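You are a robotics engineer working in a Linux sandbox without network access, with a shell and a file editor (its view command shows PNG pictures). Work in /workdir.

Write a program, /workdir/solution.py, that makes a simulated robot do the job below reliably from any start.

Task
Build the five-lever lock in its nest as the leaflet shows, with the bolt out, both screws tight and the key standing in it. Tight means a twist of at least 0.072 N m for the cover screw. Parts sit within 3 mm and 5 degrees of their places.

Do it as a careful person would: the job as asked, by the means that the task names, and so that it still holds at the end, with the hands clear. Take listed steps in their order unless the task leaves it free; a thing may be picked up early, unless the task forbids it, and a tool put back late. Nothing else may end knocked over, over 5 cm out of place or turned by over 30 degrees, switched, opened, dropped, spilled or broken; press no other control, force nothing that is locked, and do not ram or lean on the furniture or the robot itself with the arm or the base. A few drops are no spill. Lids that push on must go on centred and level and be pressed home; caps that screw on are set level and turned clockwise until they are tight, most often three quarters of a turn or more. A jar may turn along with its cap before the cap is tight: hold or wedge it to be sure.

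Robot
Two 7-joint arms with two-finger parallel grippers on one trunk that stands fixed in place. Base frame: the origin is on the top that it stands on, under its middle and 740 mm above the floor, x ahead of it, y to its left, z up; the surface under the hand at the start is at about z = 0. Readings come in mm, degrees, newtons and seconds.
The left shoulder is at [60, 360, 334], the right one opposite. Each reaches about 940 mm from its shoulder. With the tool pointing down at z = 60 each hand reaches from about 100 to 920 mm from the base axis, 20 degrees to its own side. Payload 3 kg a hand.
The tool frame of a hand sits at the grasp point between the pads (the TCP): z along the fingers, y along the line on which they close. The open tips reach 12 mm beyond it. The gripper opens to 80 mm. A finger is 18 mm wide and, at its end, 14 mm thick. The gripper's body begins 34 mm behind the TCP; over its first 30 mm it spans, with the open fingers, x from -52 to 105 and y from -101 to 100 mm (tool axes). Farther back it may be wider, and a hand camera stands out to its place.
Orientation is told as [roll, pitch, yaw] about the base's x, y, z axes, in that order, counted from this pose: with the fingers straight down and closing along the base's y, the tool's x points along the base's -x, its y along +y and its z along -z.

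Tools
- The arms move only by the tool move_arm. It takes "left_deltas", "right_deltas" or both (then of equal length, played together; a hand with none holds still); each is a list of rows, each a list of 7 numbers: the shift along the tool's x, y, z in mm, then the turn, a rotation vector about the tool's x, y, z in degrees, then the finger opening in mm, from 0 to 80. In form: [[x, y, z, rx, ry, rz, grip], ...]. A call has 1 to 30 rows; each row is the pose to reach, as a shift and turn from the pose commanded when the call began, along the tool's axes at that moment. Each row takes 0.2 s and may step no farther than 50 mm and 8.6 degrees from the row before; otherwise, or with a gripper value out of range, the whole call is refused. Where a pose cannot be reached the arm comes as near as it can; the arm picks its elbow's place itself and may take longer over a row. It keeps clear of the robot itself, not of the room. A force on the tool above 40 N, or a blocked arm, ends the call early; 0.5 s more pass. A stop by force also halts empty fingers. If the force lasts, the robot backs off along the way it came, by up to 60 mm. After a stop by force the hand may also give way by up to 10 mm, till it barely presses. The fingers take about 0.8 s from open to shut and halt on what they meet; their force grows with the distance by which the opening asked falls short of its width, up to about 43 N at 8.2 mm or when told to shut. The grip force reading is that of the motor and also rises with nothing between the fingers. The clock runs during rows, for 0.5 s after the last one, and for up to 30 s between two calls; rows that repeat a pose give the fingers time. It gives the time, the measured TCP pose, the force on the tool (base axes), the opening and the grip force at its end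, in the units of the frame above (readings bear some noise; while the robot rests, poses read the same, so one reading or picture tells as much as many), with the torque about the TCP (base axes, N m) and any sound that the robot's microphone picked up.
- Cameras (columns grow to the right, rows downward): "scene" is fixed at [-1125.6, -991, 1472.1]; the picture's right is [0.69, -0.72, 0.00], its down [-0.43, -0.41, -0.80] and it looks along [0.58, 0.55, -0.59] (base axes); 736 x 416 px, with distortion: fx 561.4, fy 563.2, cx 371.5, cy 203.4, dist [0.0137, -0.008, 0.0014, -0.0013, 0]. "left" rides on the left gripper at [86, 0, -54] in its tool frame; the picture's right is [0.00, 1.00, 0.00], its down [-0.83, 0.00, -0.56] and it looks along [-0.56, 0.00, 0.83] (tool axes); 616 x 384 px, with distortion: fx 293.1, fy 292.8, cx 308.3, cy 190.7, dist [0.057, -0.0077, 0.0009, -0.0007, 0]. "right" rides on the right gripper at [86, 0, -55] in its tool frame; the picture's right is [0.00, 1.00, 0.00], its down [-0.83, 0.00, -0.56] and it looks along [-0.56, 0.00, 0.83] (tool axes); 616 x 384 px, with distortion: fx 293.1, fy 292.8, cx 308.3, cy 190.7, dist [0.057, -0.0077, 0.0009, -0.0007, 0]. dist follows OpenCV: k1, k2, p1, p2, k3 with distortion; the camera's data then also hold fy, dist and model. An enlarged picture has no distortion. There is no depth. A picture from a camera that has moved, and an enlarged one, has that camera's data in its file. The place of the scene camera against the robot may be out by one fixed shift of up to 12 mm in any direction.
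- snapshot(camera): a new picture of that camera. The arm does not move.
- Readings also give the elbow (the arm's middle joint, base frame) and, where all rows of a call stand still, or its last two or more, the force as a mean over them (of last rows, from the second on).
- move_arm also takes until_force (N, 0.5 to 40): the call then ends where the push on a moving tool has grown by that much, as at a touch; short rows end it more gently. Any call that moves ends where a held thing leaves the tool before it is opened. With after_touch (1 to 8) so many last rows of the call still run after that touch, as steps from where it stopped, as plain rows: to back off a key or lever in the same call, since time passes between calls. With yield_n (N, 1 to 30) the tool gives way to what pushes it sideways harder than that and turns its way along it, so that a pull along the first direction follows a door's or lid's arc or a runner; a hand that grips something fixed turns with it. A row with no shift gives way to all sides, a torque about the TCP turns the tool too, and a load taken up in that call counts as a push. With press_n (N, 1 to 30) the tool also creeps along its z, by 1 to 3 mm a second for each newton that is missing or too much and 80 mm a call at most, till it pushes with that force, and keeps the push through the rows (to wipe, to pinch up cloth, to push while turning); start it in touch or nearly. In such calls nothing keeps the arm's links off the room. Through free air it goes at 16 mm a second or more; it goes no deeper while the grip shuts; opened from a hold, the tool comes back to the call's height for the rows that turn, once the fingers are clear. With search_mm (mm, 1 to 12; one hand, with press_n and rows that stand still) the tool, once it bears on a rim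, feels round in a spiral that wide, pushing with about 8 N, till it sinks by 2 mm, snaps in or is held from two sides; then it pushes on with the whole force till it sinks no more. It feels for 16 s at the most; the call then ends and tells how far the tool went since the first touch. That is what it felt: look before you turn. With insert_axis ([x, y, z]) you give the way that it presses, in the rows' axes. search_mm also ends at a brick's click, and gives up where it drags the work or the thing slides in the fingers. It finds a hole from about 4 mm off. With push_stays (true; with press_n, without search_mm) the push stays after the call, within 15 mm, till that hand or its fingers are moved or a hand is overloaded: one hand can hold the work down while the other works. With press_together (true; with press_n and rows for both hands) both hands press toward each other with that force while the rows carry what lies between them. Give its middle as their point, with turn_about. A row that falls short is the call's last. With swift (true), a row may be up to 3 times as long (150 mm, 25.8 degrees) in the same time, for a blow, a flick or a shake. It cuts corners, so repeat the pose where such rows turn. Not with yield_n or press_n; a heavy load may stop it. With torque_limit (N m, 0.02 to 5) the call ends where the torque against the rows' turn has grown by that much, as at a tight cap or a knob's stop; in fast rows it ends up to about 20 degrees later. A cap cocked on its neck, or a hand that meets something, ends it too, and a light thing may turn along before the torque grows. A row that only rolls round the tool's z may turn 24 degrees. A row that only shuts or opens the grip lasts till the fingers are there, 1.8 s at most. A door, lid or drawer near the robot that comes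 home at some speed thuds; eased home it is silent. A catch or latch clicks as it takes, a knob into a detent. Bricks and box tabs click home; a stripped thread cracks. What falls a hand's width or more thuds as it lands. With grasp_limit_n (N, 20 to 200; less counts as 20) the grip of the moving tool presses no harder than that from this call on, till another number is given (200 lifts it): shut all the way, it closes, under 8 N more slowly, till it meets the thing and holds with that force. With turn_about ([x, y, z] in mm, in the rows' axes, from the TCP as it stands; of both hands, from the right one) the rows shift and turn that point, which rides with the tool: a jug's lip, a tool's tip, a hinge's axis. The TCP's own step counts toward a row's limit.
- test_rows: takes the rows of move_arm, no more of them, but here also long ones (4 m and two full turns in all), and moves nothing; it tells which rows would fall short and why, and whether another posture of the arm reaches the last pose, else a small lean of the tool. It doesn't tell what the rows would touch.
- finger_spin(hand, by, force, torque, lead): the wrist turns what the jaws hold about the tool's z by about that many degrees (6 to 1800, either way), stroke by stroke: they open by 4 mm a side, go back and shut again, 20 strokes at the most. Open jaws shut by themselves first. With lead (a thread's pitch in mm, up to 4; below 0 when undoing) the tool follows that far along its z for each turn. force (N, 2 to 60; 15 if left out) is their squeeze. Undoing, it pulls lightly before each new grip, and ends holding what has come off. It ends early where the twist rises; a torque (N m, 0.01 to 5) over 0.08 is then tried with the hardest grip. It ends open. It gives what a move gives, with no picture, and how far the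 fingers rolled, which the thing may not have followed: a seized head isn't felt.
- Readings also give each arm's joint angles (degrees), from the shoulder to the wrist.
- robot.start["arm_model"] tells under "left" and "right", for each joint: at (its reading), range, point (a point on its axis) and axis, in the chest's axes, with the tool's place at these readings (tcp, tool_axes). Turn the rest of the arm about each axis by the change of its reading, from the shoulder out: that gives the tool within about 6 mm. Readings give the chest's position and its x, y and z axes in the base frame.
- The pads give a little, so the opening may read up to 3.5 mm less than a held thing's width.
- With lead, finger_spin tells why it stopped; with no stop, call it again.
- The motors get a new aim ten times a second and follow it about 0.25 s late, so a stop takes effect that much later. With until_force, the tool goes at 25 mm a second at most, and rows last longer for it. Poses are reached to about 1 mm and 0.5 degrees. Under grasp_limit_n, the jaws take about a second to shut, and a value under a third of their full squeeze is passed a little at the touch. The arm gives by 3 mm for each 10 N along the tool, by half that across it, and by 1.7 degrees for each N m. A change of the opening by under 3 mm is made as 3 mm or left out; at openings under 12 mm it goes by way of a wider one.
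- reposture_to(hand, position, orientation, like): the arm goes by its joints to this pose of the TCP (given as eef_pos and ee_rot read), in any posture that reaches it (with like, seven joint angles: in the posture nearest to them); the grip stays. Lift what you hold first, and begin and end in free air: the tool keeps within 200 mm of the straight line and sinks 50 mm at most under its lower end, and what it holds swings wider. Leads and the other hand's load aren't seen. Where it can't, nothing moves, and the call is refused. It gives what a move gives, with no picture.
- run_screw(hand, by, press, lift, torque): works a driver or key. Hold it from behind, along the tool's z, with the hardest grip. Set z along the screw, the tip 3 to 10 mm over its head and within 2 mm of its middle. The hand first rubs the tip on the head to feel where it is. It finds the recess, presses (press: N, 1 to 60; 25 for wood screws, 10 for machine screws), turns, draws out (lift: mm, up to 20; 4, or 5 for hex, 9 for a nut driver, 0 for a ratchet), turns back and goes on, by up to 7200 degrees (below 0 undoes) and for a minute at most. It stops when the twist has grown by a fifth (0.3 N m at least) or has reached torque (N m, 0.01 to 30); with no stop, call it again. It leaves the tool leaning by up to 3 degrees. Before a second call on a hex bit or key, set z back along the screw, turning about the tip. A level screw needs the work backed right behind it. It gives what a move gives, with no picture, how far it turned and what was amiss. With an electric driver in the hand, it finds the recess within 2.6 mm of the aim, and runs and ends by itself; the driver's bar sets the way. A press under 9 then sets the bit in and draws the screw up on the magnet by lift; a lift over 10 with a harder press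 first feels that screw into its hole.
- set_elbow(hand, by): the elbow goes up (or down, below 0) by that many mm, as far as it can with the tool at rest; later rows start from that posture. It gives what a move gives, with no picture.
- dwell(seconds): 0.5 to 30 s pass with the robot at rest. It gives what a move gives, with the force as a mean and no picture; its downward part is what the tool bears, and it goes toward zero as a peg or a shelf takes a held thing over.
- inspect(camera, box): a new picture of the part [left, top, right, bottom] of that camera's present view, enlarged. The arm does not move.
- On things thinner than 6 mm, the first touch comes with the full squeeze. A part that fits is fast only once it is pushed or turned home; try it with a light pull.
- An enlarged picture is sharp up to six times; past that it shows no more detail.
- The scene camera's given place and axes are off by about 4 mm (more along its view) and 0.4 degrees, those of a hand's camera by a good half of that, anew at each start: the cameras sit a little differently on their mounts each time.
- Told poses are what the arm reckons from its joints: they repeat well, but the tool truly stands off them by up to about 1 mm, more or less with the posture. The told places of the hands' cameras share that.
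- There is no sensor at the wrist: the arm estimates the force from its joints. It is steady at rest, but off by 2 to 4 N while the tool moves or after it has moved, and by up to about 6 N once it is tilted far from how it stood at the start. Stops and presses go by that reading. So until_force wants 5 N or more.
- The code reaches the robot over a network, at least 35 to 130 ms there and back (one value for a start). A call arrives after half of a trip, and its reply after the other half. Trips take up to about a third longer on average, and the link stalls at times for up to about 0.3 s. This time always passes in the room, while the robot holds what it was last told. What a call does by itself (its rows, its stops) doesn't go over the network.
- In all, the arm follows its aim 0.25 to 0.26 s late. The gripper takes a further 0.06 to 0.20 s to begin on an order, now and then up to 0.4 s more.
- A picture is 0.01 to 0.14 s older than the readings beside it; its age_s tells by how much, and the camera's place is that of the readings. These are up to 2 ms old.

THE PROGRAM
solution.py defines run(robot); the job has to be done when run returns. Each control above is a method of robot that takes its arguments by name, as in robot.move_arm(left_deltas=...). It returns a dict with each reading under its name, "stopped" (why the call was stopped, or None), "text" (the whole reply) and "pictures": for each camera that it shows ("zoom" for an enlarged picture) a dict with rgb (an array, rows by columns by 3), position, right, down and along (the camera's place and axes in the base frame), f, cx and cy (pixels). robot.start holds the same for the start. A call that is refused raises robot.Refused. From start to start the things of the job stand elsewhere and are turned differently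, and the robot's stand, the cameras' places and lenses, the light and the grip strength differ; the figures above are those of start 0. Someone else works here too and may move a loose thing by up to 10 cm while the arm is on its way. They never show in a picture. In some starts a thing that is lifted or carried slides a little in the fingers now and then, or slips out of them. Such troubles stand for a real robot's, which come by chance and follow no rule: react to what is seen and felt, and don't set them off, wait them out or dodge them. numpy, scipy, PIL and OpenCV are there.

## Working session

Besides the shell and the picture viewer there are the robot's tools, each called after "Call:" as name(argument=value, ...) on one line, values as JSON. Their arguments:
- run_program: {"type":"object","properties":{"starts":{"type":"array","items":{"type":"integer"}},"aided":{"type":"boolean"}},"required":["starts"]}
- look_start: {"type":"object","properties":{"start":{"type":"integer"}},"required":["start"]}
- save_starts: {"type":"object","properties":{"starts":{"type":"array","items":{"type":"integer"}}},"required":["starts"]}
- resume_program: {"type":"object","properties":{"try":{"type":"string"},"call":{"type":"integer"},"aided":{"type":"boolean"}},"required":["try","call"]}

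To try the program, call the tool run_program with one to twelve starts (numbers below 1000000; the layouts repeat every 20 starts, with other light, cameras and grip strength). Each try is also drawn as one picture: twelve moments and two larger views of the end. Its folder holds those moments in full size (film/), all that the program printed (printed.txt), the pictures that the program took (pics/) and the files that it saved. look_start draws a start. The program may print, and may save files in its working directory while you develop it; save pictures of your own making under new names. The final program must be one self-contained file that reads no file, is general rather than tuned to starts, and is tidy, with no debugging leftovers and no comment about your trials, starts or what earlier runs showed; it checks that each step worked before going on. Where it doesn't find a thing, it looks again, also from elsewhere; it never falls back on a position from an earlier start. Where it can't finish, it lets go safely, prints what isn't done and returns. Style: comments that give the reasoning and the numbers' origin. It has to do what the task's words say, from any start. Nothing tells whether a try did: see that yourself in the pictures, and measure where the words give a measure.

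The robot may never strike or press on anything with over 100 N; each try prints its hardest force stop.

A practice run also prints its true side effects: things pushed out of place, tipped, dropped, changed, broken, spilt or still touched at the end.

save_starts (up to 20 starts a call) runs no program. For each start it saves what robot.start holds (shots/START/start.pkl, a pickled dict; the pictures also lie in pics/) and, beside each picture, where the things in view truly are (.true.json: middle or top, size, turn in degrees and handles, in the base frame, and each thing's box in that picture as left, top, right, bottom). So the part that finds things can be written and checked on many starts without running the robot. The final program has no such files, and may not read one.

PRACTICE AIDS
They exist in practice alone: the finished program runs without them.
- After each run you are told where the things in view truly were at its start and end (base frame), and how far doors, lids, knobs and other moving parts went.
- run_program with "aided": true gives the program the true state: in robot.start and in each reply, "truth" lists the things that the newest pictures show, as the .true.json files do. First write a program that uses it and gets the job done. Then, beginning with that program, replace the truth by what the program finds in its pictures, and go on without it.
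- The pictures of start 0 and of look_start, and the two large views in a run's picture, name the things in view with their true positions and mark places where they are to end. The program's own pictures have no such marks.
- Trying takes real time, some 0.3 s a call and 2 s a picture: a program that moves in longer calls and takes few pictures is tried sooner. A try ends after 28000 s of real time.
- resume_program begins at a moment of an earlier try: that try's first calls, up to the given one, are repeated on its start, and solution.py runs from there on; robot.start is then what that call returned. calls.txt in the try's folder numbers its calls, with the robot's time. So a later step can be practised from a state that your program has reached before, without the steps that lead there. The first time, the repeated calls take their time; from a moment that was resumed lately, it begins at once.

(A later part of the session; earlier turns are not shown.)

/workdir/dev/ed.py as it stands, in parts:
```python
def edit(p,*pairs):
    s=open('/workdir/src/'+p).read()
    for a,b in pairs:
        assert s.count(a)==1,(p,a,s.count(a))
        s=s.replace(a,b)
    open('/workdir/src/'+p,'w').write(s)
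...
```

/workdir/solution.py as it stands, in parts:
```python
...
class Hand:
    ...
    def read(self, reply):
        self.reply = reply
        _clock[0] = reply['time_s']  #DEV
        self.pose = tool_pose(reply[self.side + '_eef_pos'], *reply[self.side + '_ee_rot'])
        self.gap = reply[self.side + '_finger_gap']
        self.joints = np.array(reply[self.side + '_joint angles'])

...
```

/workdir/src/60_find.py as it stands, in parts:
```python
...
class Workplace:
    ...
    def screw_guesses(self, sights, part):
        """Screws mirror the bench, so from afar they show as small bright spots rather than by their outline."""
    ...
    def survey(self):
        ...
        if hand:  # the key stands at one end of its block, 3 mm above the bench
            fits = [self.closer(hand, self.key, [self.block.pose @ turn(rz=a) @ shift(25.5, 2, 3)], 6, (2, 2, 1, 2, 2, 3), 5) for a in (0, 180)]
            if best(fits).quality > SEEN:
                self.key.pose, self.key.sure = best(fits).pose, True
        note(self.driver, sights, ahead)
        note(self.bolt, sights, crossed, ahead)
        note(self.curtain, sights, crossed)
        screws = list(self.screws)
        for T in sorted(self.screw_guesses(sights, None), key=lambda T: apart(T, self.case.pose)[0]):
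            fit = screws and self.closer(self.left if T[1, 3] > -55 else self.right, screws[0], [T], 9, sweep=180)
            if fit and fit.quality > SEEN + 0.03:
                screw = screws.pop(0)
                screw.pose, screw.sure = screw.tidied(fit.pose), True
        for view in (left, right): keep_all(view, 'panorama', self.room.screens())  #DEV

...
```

```bash
cd /workdir && cat src/70_job.py; cat dev/mk.sh; ls dev src
```

```text
# ----------------------------------------------------------------------------------------------
# The job
# ----------------------------------------------------------------------------------------------

Plan = collections.namedtuple('Plan', 'hand hold sign pitch goal cost')


class Job(Workplace):
    # -- planning a grasp

    def opening_for(self, plan, part, G):
        """The widest opening that leaves the fingers room at G, and that room."""
        # Raised a little: the tips may stop on what the part lies on, and the arm's error may put that under the bench.
        G = raised(G, part.sink + 1.8 - min(0, apply(part.pose, part.shape.points)[:, 2].min()))
        options = []
        for more in (14, 9, 5, 3):
            opening = max(plan.hold.width + more, 14)
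            room = self.room.clearance(plan.hand.body(G, opening), part)
            options.append((min(room, 2) + more / 14, opening, room))
        return max(options)[1:]

    def hover(self, part, G):
        """The pose over G at which the fingertips are 20 mm above the part."""
        return raised(G, apply(part.pose, part.shape.points)[:, 2].max() - apply(G, PAD)[:, 2].min() + 20)

    def first_look(self, hand, part, hover, opening):
        """A pose beside the hover, for a second line of sight that the fingers don't block."""
        ahead, aside = np.cross(hover[:3, 1], Z), hover[:3, 1]
        points = apply(part.pose, part.shape.points[::7])

        def cost(T):
            return hand.strain(T) - 10 * hand.sees(T, points, opening) + max(0, 12 - self.room.clearance(hand.body(T, opening)))

        steps_aside = (45 * ahead, 40 * aside, -40 * aside, -35 * ahead, 20 * ahead + 30 * aside, 20 * ahead - 30 * aside, 30 * Z)
        return min((shift(*(step + (0, 0, 15))) @ hover for step in steps_aside), key=cost)

    def entry(self, part, goal):
        """How far above the goal a carried part arrives: 6 mm over all that stands round it."""
        top = RIM if self.in_lock(goal) else 0
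        return max(top + 6 - apply(goal, part.shape.points)[:, 2].min(), part.entry + 3 if self.in_lock(goal) else 0)

    def plans(self, part, goals):
        """All ways to bring the part to one of the goals (pose, cost) in a single grasp, the best first."""
        queue, count = [], itertools.count()
        for (rank, hold), sign, (order, pitch) in itertools.product(enumerate(part.holds), (1, -1), enumerate(part.pitches)):
            if abs((part.pose[:3, :3] @ hold.axis)[2]) > 0.55:
                continue
            G = grasp(part, hold, sign, pitch)
            for hand in self.hands:
                cost = 1.5 * rank + 0.3 * order + hand.strain(G) + apart(hand.aim, G)[0] / 1000
                cost += self.failures[part, hand, hold, sign]
                queue.append((cost, next(count), Plan(hand, hold, sign, pitch, None, None), G, None))
        heapq.heapify(queue)
        # Clearance takes time to work out, so each part of the cost is added only when a plan comes up.
        while queue and queue[0][0] < math.inf:
            cost, _, plan, G, P = heapq.heappop(queue)
            hand = plan.hand
            if plan.cost is not None:
                yield plan, G, P
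                continue
            room = self.opening_for(plan, part, G)[1] if P is None else self.room_at_goal(plan, part, P)
            cost += max(0, 3 - room)
            if room > 0.3 and P is not None:
                heapq.heappush(queue, (cost, next(count), plan._replace(cost=cost), G, P))
            elif room > 0.3:
                for goal, extra in goals:
                    P = goal @ inv(part.pose) @ G
                    leaning = lean(P @ DOWN)
                    if abs(P[2, 1]) < 0.5 and leaning < (62 if self.in_lock(goal) else 78):
                        extra += hand.strain(P) + abs(hand.polar(P)[3] - hand.polar(G)[3]) / 200 + max(0, leaning - 50) / 10
                        heapq.heappush(queue, (cost + extra, next(count), plan._replace(goal=goal), G, P))

    def room_at_goal(self, plan, part, P):
        """The room round the hand once it has let go; the pads give by 1 mm in all, and they may just touch."""
        opening = plan.hold.width - 1 + part.slack
        return self.room.clearance(plan.hand.body(raised(P, part.let_go + 0.5), opening, loaded=False), part) + 1

    def plan(self, part, goals):
        """The best plan that the controller agrees with."""
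        barred = set()
        for plan, G, P in itertools.islice((way for way in self.plans(part, goals) if way[0][:4] not in barred), 24):
            hand, opening = plan.hand, self.opening_for(plan, part, G)[0]
            log('  plan', part.name, plan.hand.side, 'hold', plan.hold.point, 'pitch', plan.pitch, 'yaw', round(heading(G @ DOWN)), '->', round(heading(P @ DOWN)), 'lean', round(lean(P @ DOWN)), 'cost %.1f' % plan.cost, 'room %.1f %.1f' % (self.opening_for(plan, part, G)[1], self.room_at_goal(plan, part, P)), '' if self.in_lock(plan.goal) else to_six(plan.goal))  #DEV
            route = [self.first_look(hand, part, self.hover(part, G), opening), *self.route(plan, part, G)]
            if self.reaches(hand, route, opening):
                return plan
            if not self.reaches(hand, route[:3], opening):
                barred.add(plan[:4])
        return None

    def route(self, plan, part, G):
        """The tool's rough way from above the grasp G to the goal."""
        hover, P = self.hover(part, G), plan.goal @ inv(part.pose) @ G
        return [hover, G, *plan.hand.arc_way(hover, raised(P, self.entry(part, plan.goal)), 0, 80), P]

    def spare_place(self, part):
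        """The middle of the nearest patch of bench with room for the part and the fingers."""
        ring = np.array([(x, y, 1) for r in (0.5, 1) for x, y in arc(0, 0, r * (part.shape.ball[1] + 25), n=16)])

        def worth(place):
            # The hand's body reaches 110 mm to the sides, and only the tall things come up to it.
            room = min(thing.shape.distance(apply(inv(thing.pose), place + ring)).min() - 90 * (thing in self.tall)
                       for thing in self.room.things if thing.pose is not None and thing is not part)
            return min(room, 30) - np.linalg.norm(place - part.middle()) / 30

        return max((np.array([x, y, 0.0]) for x in range(160, 461, 30) for y in range(-330, 331, 30)), key=worth)

    def spare_goals(self, part, flats, onward):
        """Ways to put the part down on the bench, each with the cost of taking it on from there to the onward goals."""
        place, goals, trial = self.spare_place(part), [], copy.copy(part)
        for flat, yaw in itertools.product(flats, range(0, 360, 30)):
            spot = frame(place) @ turn(rz=yaw) @ shift(*-apply(flat, part.shape.ball[0])[:2])
            pose, part.pose, trial.pose = part.pose, None, spot @ flat  # it won't be in its own way
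            cost = next((plan.cost for plan, _, _ in self.plans(trial, onward)), 30)
            part.pose = pose
            goals += [(spot @ T, cost + tilt / 20) for T, tilt in part.set_downs(flat)]
        return goals

    # -- moving a part

    def pick(self, part, plan):
        hand, hold = plan.hand, plan.hold

        def aim():
            G = grasp(part, hold, plan.sign, plan.pitch)
            opening, room = self.opening_for(plan, part, G)
            if room < 0 or hand.strain(G) == math.inf:
                raise Trouble('the %s needs another grasp' % part.name)
            return G, opening

        G, opening = aim()
        self.travel(hand, self.first_look(hand, part, self.hover(part, G), opening), opening)
        self.limber(hand, self.route(plan, part, G))
        part.sure = False
        fit = self.closer(hand, part, [part.pose], 14, (3, 3, 1.5, 1.5, 1.5, 5), 180 if part in self.screws else 10)
        if fit is None or fit.quality < SEEN:
            raise Trouble('the %s is not where it was' % part.name)
        turned = apart(part.pose, part.tidied(fit.pose))[1] > 20
        part.pose, part.sure = part.tidied(fit.pose), True
        if turned:
            raise Trouble('the %s lies another way round' % part.name)
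        hand.go(self.hover(part, aim()[0]))
        part.sure = False
        if not self.stereo(hand, part, fit):
            raise Trouble('the %s is not where it was' % part.name)
        G, opening = aim()
        hover = self.hover(part, G)
        hand.move(hover, openings=opening)
        hand.settle(raised(G, min(12, hover[2, 3] - G[2, 3] - 18)), min(0.9, (opening - hold.width) / 7))
        part.sure = False
        short = hand.lower(G[2, 3], 3, part.sink + 2)
        if short > part.sink + 2:
            raise Trouble('the fingers met something above the %s' % part.name)
        if hand.reply['stopped']:
            hand.rise(0.3)
        # Shutting centres the part and squares it to the pads.
        held = inv(hand.pose) @ part.pose
        point, axis = apply(held, hold.point), held[:3, :3] @ hold.axis * plan.sign
        square = frame(point * (1, 0, 1), Rotation.align_vectors([Y], [axis])[0].as_matrix()) @ frame(-point)
        hand.grip(0, grasp_limit_n=part.squeeze)
        show(hand, '  grip short %.1f off %s' % (short, (inv(G) @ hand.pose)[:3, 3]))  #DEV
        if not -3.5 < hand.gap - hold.width < 1.5 or hand.gap < 1:
            raise Trouble('the fingers did not shut on the %s' % part.name)
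        hand.part, hand.held, hand.grip_width = part, square @ held, hand.gap
        hand.rise(hover[2, 3] - G[2, 3] - 5, 10)

    def measure(self, hand, hold):
        """See how the part sits in the fingers now."""
        part, shape = hand.part, hand.part.shape
        view = hand.look(apply(hand.pose @ hand.held, shape.points), 6)
        guess, screens = view.tool @ hand.held, self.room.screens(part)
        point = apply(guess, hold.point)
        x, _, z = apply(inv(view.tool), point) - hand.mount[:3, 3]
        about = frame(point, view.tool[:3, :3]) @ turn(ry=math.degrees(math.atan2(x, z)))  # z along the line of sight
        # One picture tells distance poorly, so that is kept from before the grasp unless the part has slid.
        fit = refine([view], shape, guess, (1, 0.5, 0.1, 1.5, 3, 1.5), screens=screens, about=about)
        guesses = [about @ shift(z=dz) @ turn(ry=a) @ inv(about) @ guess for dz in (0, -4, 4) for a in (0, -4, 4, -8, 8, -14, 14, -22, 22)]
        peaks = scan(view, shape, guesses, 8, max(part.cell / 3, 1 / view.scale(point)), 4, plane=about)
        slid = best(refine([view], shape, T, (2, 0.5, 3, 2, 5, 2), screens=screens, about=about) for _, T in peaks)
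        if slid.quality > fit.quality + 0.06:
            fit = slid
        keep(view, part.name + ' held', fit, screens, 'change %s slid q %.2f %s' % (to_six(inv(about) @ fit.pose @ inv(guess) @ about), slid.quality, to_six(inv(about) @ slid.pose @ inv(guess) @ about)))  #DEV
        if fit.quality < 0.4:
            raise Trouble('the %s is not seen in the fingers' % part.name)
        hand.held = inv(view.tool) @ fit.pose

    def arrive(self, hand, part, goal):
        """Bring the part over its place in the lock, measuring the case on the way; return the corrected goal.

        It takes two views to tell the distance, and from straight above the cover would hide the whole case.
        """
        arrival, wide = raised(goal @ inv(hand.held), self.entry(part, goal)), 85 if part is self.cover else 40
        sides = sorted((raised(arrival @ shift(y=y), 15) for y in (-wide, wide)), key=lambda T: apart(hand.aim, T)[0])
        sides = [T for T in sides if hand.strain(T) < math.inf and self.room.clearance(hand.body(T, hand.gap), part) > 5]
        *firsts, last = sides if sides and part is self.cover else sides[:1] + [arrival]
        views = []
        for T in firsts:
            self.travel(hand, T)
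            views.append(self.case_view(hand))
        self.travel(hand, last)
        goal = self.refit_case(hand, *views) @ goal
        if last is not arrival:
            self.travel(hand, raised(goal @ inv(hand.held), self.entry(part, goal)))
        return goal

    def put_down(self, part, plan):
        hand = plan.hand
        self.travel(hand, raised(plan.goal @ inv(hand.held), self.entry(part, plan.goal)))
        self.measure(hand, plan.hold)
        P = self.tool_for(plan, part, plan.goal)
        hand.settle(raised(P, 4), 2)
        hand.lower(P[2, 3] - 2)

    def put_in(self, part, plan):
        hand, goal = plan.hand, plan.goal
        for enough in (1.3, 1.3, 2.2):  # the last time, the look afterwards has to decide
            goal = self.arrive(hand, part, goal)
            self.measure(hand, plan.hold)
            P = self.tool_for(plan, part, goal)
            hand.settle(raised(P, part.entry), 0.45)
            P = raised(P, part.let_go)
            if (self.peck(hand, P) if part in self.screws else self.seat(hand, P, 0 if part.let_go else 1)) < enough:
                return
            hand.rise(P[2, 3] + self.entry(part, goal) - hand.aim[2, 3], 5)
        raise Trouble('the %s does not go into its place' % part.name)

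    def tool_for(self, plan, part, goal):
        """The tool's pose that brings the part, as it sits in the fingers now, to the goal; the hand goes over it."""
        hand = plan.hand
        P = part.nearest_goal(goal, hand.pose @ hand.held) @ inv(hand.held)
        if self.room_at_goal(plan, part, P) < -1.5:
            raise Trouble('the %s has slid too far in the fingers' % part.name)
        arrival = raised(P, self.entry(part, goal))
        if apart(hand.aim, arrival)[0] > 3 or apart(hand.aim, arrival)[1] > 2:
            hand.go(arrival, 10)
        return P

    def seat(self, hand, P, beyond):
        """Bring the tool down to P, feeling round for the way if the load catches; return how far it fell short."""
        if hand.lower(P[2, 3] - beyond, enough=1.3 + beyond) > 1.3 + beyond:
            log('  seat caught', (hand.pose - P)[:3, 3])  #DEV
            hand.feel_in()
        miss = (P - hand.pose)[:3, 3]
        log('  seat off', -miss)  #DEV
        if miss[2] > -1.3 and np.hypot(*miss[:2]) > 2:  # feeling round has dragged it along
            hand.move(shift(*miss[:2], 0.5) @ hand.aim, 2, until_force=8)
        return -miss[2]

    def peck(self, hand, P):
        """A screw that is dragged tips over in the fingers, so it is just tried along the line of sight, which is least sure."""
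        for step in (0, 1.3, -1.3):
            if step:
                hand.rise(2.5)
                hand.settle(raised(shift(*(step * np.cross(P[:3, 1], Z))) @ P, 6), 0.45)
            short = hand.lower(P[2, 3], enough=1.3)
            log('  peck', step, 'off', (hand.pose - P)[:3, 3])  #DEV
            if short < 1.3:
                break
        return short

    def release(self, hand):
        """Let go, and rise till the fingertips are 25 mm above the part."""
        part, hand.part = hand.part, None
        part.pose, part.sure = hand.pose @ hand.held, False
        hand.grip(max(hand.gap + part.slack, 14))
        hand.rise(apply(part.pose, part.shape.points)[:, 2].max() - apply(hand.pose, PAD)[:, 2].min() + 25, 10)

    def confirm(self, hand, part):
        """Look whether the part that was just let go lies in its place."""
        goal = part.resting(self.case.pose)
        fit = self.closer(hand, part, [goal, raised(goal, 3)], 3, (1, 1, 1, 1.5, 1.5, 3), 5)
        if fit and fit.quality > SEEN:
            log('  placed', part.name, 'off', to_six(inv(goal) @ fit.pose))  #DEV
            part.pose = fit.pose
            part.sure = part.is_home(self.case.pose)
        if not part.sure:
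            raise Trouble('the %s does not look seated' % part.name)

    def shift_aside(self, part):
        """Put the part down in the open, the right way up if there is room to swing it, or else as it lies."""
        goals = self.spare_goals(part, part.flats, part.goals(self.case.pose))
        lying = max(part.rests, key=lambda rest: rest[2, :3] @ part.pose[2, :3])
        plan = self.plan(part, goals) or self.plan(part, self.spare_goals(part, [lying], goals))
        if plan is None:
            part.sure = False
            raise Trouble('no hand can grasp the %s' % part.name)
        self.carry(part, plan)
        part.sure = any(part.pose[2, :3] @ flat[2, :3] > 0.99 for flat in part.rests)

    def carry(self, part, plan):
        self.failures[part, plan.hand, plan.hold, plan.sign] += 0.7  # so that a repeated try varies the grasp
        self.pick(part, plan)
        (self.put_in if self.in_lock(plan.goal) else self.put_down)(part, plan)
        self.release(plan.hand)

    def recover(self):
        """Get the hands empty and clear after a mishap."""
        for hand in self.hands:
            try:
                if hand.part:
                    part = hand.part
                    self.travel(hand, raised(part.pose @ inv(hand.held), 35))
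                    hand.lower((part.pose @ inv(hand.held))[2, 3] - 3, 4)
            except Trouble as trouble:
                print(trouble)
            if hand.part:
                self.release(hand)
            elif hand.pose[2, 3] < 110:
                if hand.opening < hand.gap + 2:
                    hand.grip(max(hand.gap + 6, 14))
                hand.move(raised(hand.aim, 45), 10)

    def bring(self, part):
        """Take the part into the lock, or else to where it is easier to grasp."""
        burden = self.lying_on(part)
        if burden:
            self.locate(burden)
            self.shift_aside(burden)
        plan = self.plan(part, part.goals(self.case.pose))
        if plan is None:
            self.shift_aside(part)
        else:
            self.carry(part, plan)
            self.confirm(plan.hand, part)

    def build_in(self, part):
        for _ in range(12):
            try:
                if not part.sure:
                    self.locate(part)
                if not part.is_home(self.case.pose):
                    self.bring(part)
                if part.is_home(self.case.pose):
                    if part in self.screws:
                        self.tighten(part)
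                    return
            except Trouble as trouble:
                print(trouble)
                self.recover()
                if part.pose is None:
                    break
        raise Trouble('the %s could not be put in' % part.name)

    def lying_on(self, part):
        """A screw that lies on this part, if there is one."""
        for screw in self.screws:
            if screw is not part and screw.pose is not None and screw not in self.done:
                below = apply(inv(part.pose), [np.r_[screw.middle()[:2], part.pose[2, 3] + 1]])
                if part.shape.distance(below)[0] < 1:
                    return screw
        return None

    # -- the screws

    def head_view(self, hand, screw):
        """Fit the head of a standing screw; return its height above the cover and the picture."""
        hole = self.case.pose @ screw.hole
        view = hand.look([apply(hole, (0, 0, 4))], 12)
        screens = self.room.screens(*self.screws)
        fit = best(refine([view], HEAD, raised(hole, z), (0.3, 0.3, 1.5, 1, 1, 0.1), (0.8, 0.5, 0.35, 0.3), screens) for z in np.arange(0, 7.1, 1.0))
        keep(view, 'head', fit, screens, 'off %s' % to_six(inv(hole) @ fit.pose))  #DEV
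        if fit.quality < SEEN:
            screw.sure = False
            raise Trouble('%s is not seen in its hole' % screw.name)
        screw.pose = fit.pose
        return (inv(hole) @ fit.pose)[2, 3], view

    def tighten(self, screw):
        """Turn a standing screw home with the fingers."""
        hole = self.case.pose @ screw.hole
        options = []
        for hand, yaw, swing in itertools.product(self.hands, range(-180, 180, 15), (167, 119, 71)):
            poses = [tool_pose(apply(hole, (0, 0, 13.4)), yaw=yaw - a) for a in np.linspace(0, swing, 6)]
            twists = [hand.polar(T)[3] for T in poses]
            if np.ptp(twists) < 180:
                cost = max(map(hand.strain, poses)) + (167 - swing) / 40 + abs(np.mean(twists) + 45) / 200 + apart(hand.aim, poses[0])[0] / 500
                options.append((cost, hand, poses, swing))
        for cost, hand, poses, swing in sorted(options, key=lambda option: option[0]):
            if (cost < math.inf and all(self.room.clearance(hand.body(raised(T, 6), 18), screw) > 5 for T in poses)
                    and self.reaches(hand, [raised(poses[0], 35), *poses], 18)):
                break
        else:
            raise Trouble('no hand can turn %s' % screw.name)
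        yaw = heading(poses[0] @ DOWN)
        log('  tighten', hand.side, 'yaw', yaw, 'swing', swing, 'cost', cost)  #DEV
        above = raised(poses[0], 35)
        self.travel(hand, above, 18)
        hand.settle(above, 1)
        self.refit_case(hand)
        height, view = self.head_view(hand, screw)
        stalls = 0
        while stalls < 4:
            # M5 has a pitch of 0.8 mm.  Once the screw is tight, the pads just slip on its head.
            self.strokes(hand, screw, yaw, swing, math.ceil(np.clip(height / 0.8 * 360 + 150, 1, 1400) / swing), 3.5)
            hand.settle(above, 1)
            before, (height, view) = height, self.head_view(hand, screw)
            if height < 1.2:
                self.strokes(hand, screw, yaw, 45, 1, 0)
                hand.settle(above, 1)
                first = self.recess(view, screw)
                height, view = self.head_view(hand, screw)
                likeness = cv2.matchTemplate(self.recess(view, screw), first[12:-12, 12:-12], cv2.TM_CCOEFF_NORMED).max()
                log('  likeness %.2f' % likeness)  #DEV
                keep_image('recess', np.hstack([first, self.recess(view, screw)]))  #DEV
                if likeness > 0.9:
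                    return
            stalls += height > before - 0.5
        raise Trouble('%s does not go in' % screw.name)

    def strokes(self, hand, screw, yaw, swing, count, grip):
        """Shut on the head, turn clockwise, open and turn back, so many times."""
        hole = self.case.pose @ screw.hole
        start = tool_pose(np.r_[apply(screw.pose, (0, 0, 1.5))[:2], hole[2, 3] + 13.6], yaw=yaw)
        hand.settle(raised(start, 8), 1)
        hand.settle(start, 0.5)
        start, n = hand.aim, math.ceil(swing / 23.9)
        turned = [start @ turn(rz=swing * i / n) @ shift(z=0.4 * i / n) for i in range(n + 1)]
        back, limit = [], 200 if grip else 28
        for _ in range(count):
            done = hand.play([*back, start, *turned[1:]], [16] * len(back) + [grip] * len(turned), grasp_limit_n=limit)
            show(hand, '  stroke')  #DEV
            if not done or not 5.5 < hand.gap < 10.5:
                raise Trouble('the fingers lost the head of %s' % screw.name)
            back = [*turned[::-1], start]
        hand.play(back, 16)

    @staticmethod
    def recess(view, screw):
        """The top of the head as seen from straight above, 10 px a mm."""
        x, y = np.mgrid[-4.2:4.21:0.1, -4.2:4.21:0.1]
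        return view.colours(view.project(apply(screw.pose, (0, 0, 4.2)) + np.dstack([x, y, 0 * x]))).mean(2)

    # -- all of it

    def run(self):
        self.failures = collections.Counter()
        self.survey()
        for part in self.parts:
            if skipped(part): continue  #DEV
            log('=====', part.name, 't', self.left.robot_time())  #DEV
            checkpoint(self, part.name)  #DEV
            self.build_in(part)
            self.done.append(part)
            if part is self.cover:  # from here on, case and cover are seen as one, and nothing under the cover
                self.case.shape = SHUT_CASE
                self.room.things = [thing for thing in self.room.things if thing not in (*self.levers, self.curtain, part)]
            print('the %s is in' % part.name)


def run(robot):
    job = Job(robot)
    try:
        job.run()
    except Trouble as trouble:
        print(trouble)
        job.recover()
        print('not done:', ', '.join(part.name for part in job.parts if part not in job.done))
    for hand in job.hands:
        if hand.pose[2, 3] < 200:
            hand.move(raised(hand.aim, 50), 15)

#!/bin/bash
# dev build: sources with their #DEV lines, and the helpers
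cd /workdir; cat src/[1-7]*.py dev/devkit.py "$@" > solution.py; python3 -m py_compile solution.py
dev:
ba.py
ba2.py
ba3.py
ba_case.py
base.py
c1.py
c2.py
c3.py
case_g.pkl
devkit.py
e1.py
e10.py
e11.py
e12.py
e13.py
e2.py
e3.py
e4.py
e5.py
e6.py
e7.py
e8.py
e9.py
ed.py
fake.py
fitp.py
hand_over.py
heads.py
l.sh
lib.py
mk.sh
mont.py
p1.py
rect.py
src_v0
src_v1
src_v2
state
t1.py
t2.py
t3.py
t4.py
t5.py
t6.py
t7.py
t8.py
t9.py
vis.py
x1.py
x1a.py
x2.py
xlib.py

src:
10_geom.py
20_shapes.py
30_vision.py
40_room.py
50_hand.py
60_find.py
70_job.py
```

```bash
cd /workdir && cat dev/devkit.py dev/l.sh dev/ed.py; sed -n 255,300p src/20_shapes.py; tail -30 src/20_shapes.py
```

```text
# ---- development helpers (never part of the final program)
import pickle, os, time
np.set_printoptions(precision=2, suppress=True, linewidth=200)
_n, _clock = [0], [0]
_print = print
def log(*a):
    with open('log.txt', 'a') as f: _print('%6.1f' % _clock[0], *a, file=f)
def print(*a):
    log('>>', *a)
    if not str(a[0]).endswith(' is in'): _print(*a)
def overlay(view, items, S=1):
    im = cv2.resize(view.rgb[..., ::-1], None, fx=S, fy=S, interpolation=cv2.INTER_CUBIC)
    for it in items:
        shape, T = it[:2]; col = it[2] if len(it) > 2 else (0, 255, 0)
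        k = view.visible(shape, T, it[3] if len(it) > 3 else ())
        for u, v in view.project(apply(T, shape.points[k])):
            cv2.circle(im, (int(round(((u + .5) * S - .5) * 16)), int(round(((v + .5) * S - .5) * 16))), 9, col, -1, cv2.LINE_AA, 4)
    return im
def _name(name):
    _n[0] += 1
    return '%03d_%s' % (_n[0], name.replace(' ', '_'))
def _shape_names():
    return {id(v): k for k, v in [*globals().items(), *LEVERS.items()] if isinstance(v, Shape)}
def keep_all(view, name, items, screens=()):
    name = _name(name); names = _shape_names()
    cv2.imwrite(name + '.jpg', overlay(view, items), [1, 90])
    pickle.dump(dict(pic=dict(png=cv2.imencode('.png', view.rgb)[1], f=view.focal, cx=view.centre[0], cy=view.centre[1]), eye=view.eye, tool=view.tool, gap=view.gap,
                     poses=[(names.get(id(it[0])), it[1]) for it in items], screens=[(names.get(id(s)), T) for s, T in screens]), open(name + '.pkl', 'wb'))
    return name
def keep(view, name, fit, screens, note=''):
    name = keep_all(view, name, [(fit.shape, fit.pose, (0, 255, 0), screens)] if fit else [], screens)
    log('  ', name, *(['q %.2f' % fit.quality, to_six(fit.pose)] if fit else ['NONE']), note)
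def keep_image(name, im): cv2.imwrite(_name(name) + '.png', np.clip(im, 0, 255).astype(np.uint8))
def extra(r):
    return [l[:160] for l in r['text'].split('\n') if not l.startswith(('left_', 'right_', 'chest', 'time_s', 'left joints', 'right joints', 'hardest press', 'stops so far'))]
def show(h, tag):
    log(tag, h.side, h.pose[:3, 3].round(1), 'miss', h.pose[:3, 3] - h.aim[:3, 3], 'F', h.reply[h.side + '_wrist_force'], 'gap', h.gap, h.reply[h.side + '_grasp_force'], 'q', np.round(h.joints).astype(int), extra(h.reply))
def checkpoint(job, name):
    log('cpu %.0f' % time.process_time())

ONLY, DROP = None, 0
def skipped(part): return ONLY is not None and not any(w in part.name for w in ONLY)
_drops = collections.Counter(); _rng = [None]
def mishap(hand, poses, openings):
    """practice only: open the fingers at a random moment of a carry"""
    if not DROP or not hand.part or len(poses) < 6 or _drops[hand.part.name] >= 1: return poses, openings
    if _rng[0] is None: _rng[0] = np.random.default_rng(int(abs(hand.mount[0, 3]) * 1e4))
    if apart(poses[0], poses[-1])[0] < 60 or _rng[0].random() > DROP: return poses, openings
    _drops[hand.part.name] += 1
    i = int(_rng[0].integers(2, len(poses) + 2))
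    poses = (list(poses) + [poses[-1]] * 8)
    openings = list(openings) + [0] * 8
    openings[i:i + 2] = [max(hand.gap + 7, 14)] * 2
    log('  PRACTICE DROP', hand.part.name, 'row', i, 'of', len(poses) - 8, (poses[i] @ hand.held)[:3, 3])
    hand.read(hand.robot.move_arm(**hand.rows(poses[:min(i, 29)][:29], openings[:min(i, 29)][:29]))) if i > 17 else None
    if i > 17:
        hand.aim = poses[:min(i, 29)][-1]; poses, openings = poses[min(i, 29):], openings[min(i, 29):]; i -= min(i, 29)
    poses = poses[:i + 3]; openings = openings[:i + 3]
    hand.read(hand.robot.move_arm(**hand.rows(poses, openings))); hand.aim = poses[-1]
    return [hand.aim] * 3, [0] * 3
#!/bin/bash
# l.sh run from to [width]
awk -v a=${2:-0} -v b=${3:-1e9} '$1>=a && $1<=b' /workdir/runs/$1/log.txt | grep -v -E "settle|cpu " | sed -e 's/  */ /g; s/\[ /[/g' -e 's/stopped in row \([0-9]*\) ([a-z]* hand): the force on the tool changed.*/TOUCH row \1/; s/; another posture of the arm reaches the last pose//; s/ (1 is at the shoulder)//; s/[a-z]* hand would fall short://' | cut -c1-${4:-190}
def edit(p,*pairs):
    s=open('/workdir/src/'+p).read()
    for a,b in pairs:
        assert s.count(a)==1,(p,a,s.count(a))
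        s=s.replace(a,b)
    open('/workdir/src/'+p,'w').write(s)
def cut(p,a,b,new):
    """replace from a up to (not including) b"""
    s=open('/workdir/src/'+p).read()
    assert s.count(a)==1,(p,a,s.count(a))
    i=s.index(a); j=s.index(b,i+1) if b else len(s)
    open('/workdir/src/'+p,'w').write(s[:i]+new+s[j:])
    s.prism(box(-40.2, 4.0, 11.95, 24.1), 2.3, 2.4, foot=False)  # the label
    return s


def shut_case_shape():
    s = case_shape()
    s.pose = shift(z=BOSS_TOP)
    return cover_shape(s)


def screw_shape(shank=True):
    """An M5 x 12 pan head screw; origin under the head, z from the tip toward the head."""
    s = Shape(0.5)
    if shank:
        s.lathe([(1.75, -12), (2.45, -10.8), (2.45, 0)], [0])
    s.lathe([(4.6, 0), (4.6, 3.0), (3.4, 4.2)], [0, 1, 2])
    return s


def key_shape():
    """Origin at the tip, z up the shaft, the bit toward -y as in the keyhole."""
    s = Shape(0.7)
    s.lathe([(1.9, 0), (2.9, 1.5), (2.9, 52.3)], [0, 1])
    s.pose = turn(ry=-90)  # from here on, x runs up the shaft
    cuts = [(3.9 + 2.32 * (i + end), -depth) for i, depth in enumerate((9.7, 7.3, 8.9, 10.5, 8.1)) for end in (0, 1)]
    s.prism([(3.9, -2), *cuts, (15.5, -2)], -1.3, 1.3)
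    s.prism(arc(63.1, 0, 13), -2, 2, [arc(65.1, 0, 6.5)])
    return s


def driver_shape():
    """Origin at the tip, z toward the handle's end."""
    s = Shape(1.5)
    s.lathe([(0.8, 0), (2.85, 4.2), (3.0, 15.8), (3.05, 100)], [2])
    s.lathe([(6, 100), (10.6, 103), (12.3, 106), (13.1, 110), (12.1, 121), (12.4, 126.3), (14.2, 136), (15.9, 148),
             (16.2, 189), (15.9, 196), (15.0, 199), (12.8, 202), (7, 205)], [5, 8])
    return s


@functools.lru_cache(maxsize=None)
def jaws_shape(gap):
    """Both fingers in the tool's frame: the pads' sharp edges, and the whole as a screen."""
    s = Shape(0.5)
    for side in (-1, 1):
        s.pose = shift(y=side * gap / 2)
        for a, b in (((8.96, 9.47, -4.7), (8.87, 9.53, 8.4)), ((8.82, 14.47, -4.8), (8.62, 14.45, 8.3)),
    return s


@functools.lru_cache(maxsize=None)
def jaws_shape(gap):
    """Both fingers in the tool's frame: the pads' sharp edges, and the whole as a screen."""
    s = Shape(0.5)
    for side in (-1, 1):
        s.pose = shift(y=side * gap / 2)
        for a, b in (((8.96, 9.47, -4.7), (8.87, 9.53, 8.4)), ((8.82, 14.47, -4.8), (8.62, 14.45, 8.3)),
                     ((8.95, 8.8, -5.70), (8.75, 1.0, -5.57)), ((-8.75, 0.9, -5.58), (-8.82, 7.9, -5.74)),
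                     ((6.91, 1.0, 10.97), (7.02, 8.9, 11.10))):
            s.line(np.multiply(a, (1, side, 1)), np.multiply(b, (1, side, 1)))
        s.pose = s.pose @ frame(axes=[[0, 0, 1], [1, 0, 0], [0, 1, 0]])
        outline = [(-0.4, 12), (15, 12), (15, -5), (40, -36), (22, -36), (8, -6.2), (-0.4, -6.2)]
        s.solid([(side * y, z) for y, z in outline], -9.5, 9.5)
    return s


DOT = (-16.4, 0.0)
CASE, NEST, RACK, BLOCK = case_shape(), nest_shape(), rack_shape(), block_shape()
LEAFLET, CARTON = leaflet_shape(), carton_shape()
ARM_FOOT, MAST = post_shape((92, 30), (82, 140), (65, 400)), post_shape((46, 40), (22, 300))
BOLT, CURTAIN, COVER, SHUT_CASE = bolt_shape(), curtain_shape(), cover_shape(Shape(1.0)), shut_case_shape()
SCREW, HEAD, KEY, DRIVER = screw_shape(), screw_shape(shank=False), key_shape(), driver_shape()
# In the leaflet's order, steps 3 to 7, lowest first.
LEVERS = {'red': lever_shape(1.15, -2.9), 'green': lever_shape(4.7, 3.05), 'white': lever_shape(2.35, -1.45),
          'blue': lever_shape(0.0, 1.55), 'black': lever_shape(3.55, 0.05)}
```

```bash
cd /workdir && python3 - <<'E'
exec(open('dev/ed.py').read())
edit('60_find.py',("self.screw_guesses(sights, None)","self.screw_guesses(sights, screws[0])"))
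E
dev/mk.sh; python3 -m pyflakes solution.py 2>/dev/null | head
```

```text
(no output)
```

Call:
run_program(starts=[22,25])

```text
start 22: the program ran to its end; ended at 693 s after 420 calls; force stops 0; side effects: none; picture: runs/045_start22/film.png
truly, at the start (base frame, mm): deadbolt middle [373.0, -437.0, 9.0], turned -35.0 degrees; red-dot lever middle [310.0, 248.0, 13.0], turned 2.0 degrees; green-dot lever middle [310.0, 418.0, 13.0], turned -3.0 degrees; white-dot lever middle [310.0, 191.0, 13.0], turned 1.0 degrees; blue-dot lever middle [310.0, 363.0, 13.0], turned -1.0 degrees; black-dot lever middle [310.0, 304.0, 13.0], turned 3.0 degrees; keyhole curtain middle [220.0, 99.0, 9.0], turned 173.0 degrees; lock cover middle [297.0, -149.0, 7.0], turned -41.0 degrees; lever key middle [266.0, -323.0, 41.0], turned -90.0 degrees; yellow screwdriver middle [483.0, -166.0, 15.0], turned -53.0 degrees; leaflet middle [581.0, 299.0, 133.0], turned -98.0 degrees; stock carton middle [650.0, -390.0, 45.0], turned -95.0 degrees; lock case middle [303.0, 48.0, 20.0], turned -90.0 degrees
truly, at the end (base frame, mm): lock cover middle [304.0, 47.0, 37.0], turned -90.0 degrees; lever key middle [284.0, 47.0, 49.0], turned -89.0 degrees; cover screw middle [334.0, 1.0, 28.0], turned -83.0 degrees; lock case middle [303.0, 48.0, 20.0], turned -90.0 degrees; yellow screwdriver middle [483.0, -166.0, 15.0], turned -53.0 degrees; leaflet middle [581.0, 299.0, 133.0], turned -98.0 degrees; brass padlock middle [303.0, -668.0, 9.0], turned -82.0 degrees; steel stool middle [200.0, 100.0, -415.0], turned 110.0 degrees; key packet middle [413.0, -675.0, 9.0], turned -96.0 degrees
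truly, parts that move: white box inner wall turns from 90 (shut) to 0 (open) degrees: -0 at the start, -0 to -0 on the way, -0 at the end
the cover is not where it was

start 25: the program ran to its end; ended at 824 s after 513 calls; force stops 1, the hardest at 50 N; side effects: none; picture: runs/045_start25/film.png
truly, at the start (base frame, mm): deadbolt middle [126.0, -65.0, 9.0], turned -125.0 degrees; red-dot lever middle [310.0, 198.0, 13.0], turned 2.0 degrees; green-dot lever middle [310.0, 367.0, 13.0], turned -3.0 degrees; white-dot lever middle [310.0, 141.0, 13.0], turned 1.0 degrees; blue-dot lever middle [310.0, 313.0, 13.0], turned -1.0 degrees; black-dot lever middle [310.0, 254.0, 13.0], turned 3.0 degrees; keyhole curtain middle [167.0, 40.0, 9.0], turned -86.0 degrees; lock cover middle [157.0, -224.0, 7.0], turned 116.0 degrees; lever key middle [266.0, -373.0, 41.0], turned -90.0 degrees; cover screw middle [410.0, -23.0, 4.0], turned -56.0 degrees; cover screw middle [407.0, -221.0, 4.0], turned -128.0 degrees; leaflet middle [594.0, 219.0, 133.0], turned -87.0 degrees; stock carton middle [650.0, -440.0, 45.0], turned -95.0 degrees; yellow screwdriver middle [558.0, -124.0, 15.0], turned -103.0 degrees; lock case middle [303.0, -2.0, 20.0], turned -90.0 degrees
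truly, at the end (base frame, mm): deadbolt middle [315.0, 13.0, 20.0], turned -90.0 degrees; lock cover middle [302.0, -3.0, 37.0], turned -90.0 degrees; lever key middle [283.0, -4.0, 49.0], turned -88.0 degrees; cover screw middle [334.0, -49.0, 28.0], turned -45.0 degrees; lock case middle [303.0, -2.0, 20.0], turned -90.0 degrees; yellow screwdriver middle [558.0, -124.0, 15.0], turned -103.0 degrees; leaflet middle [594.0, 219.0, 133.0], turned -87.0 degrees; brass padlock middle [303.0, -718.0, 9.0], turned -82.0 degrees; key packet middle [413.0, -725.0, 9.0], turned -96.0 degrees
the bolt slipped out of the fingers
the fingers lost the head of screw 1
the fingers lost the head of screw 2
screw 2 is not seen in its hole
```

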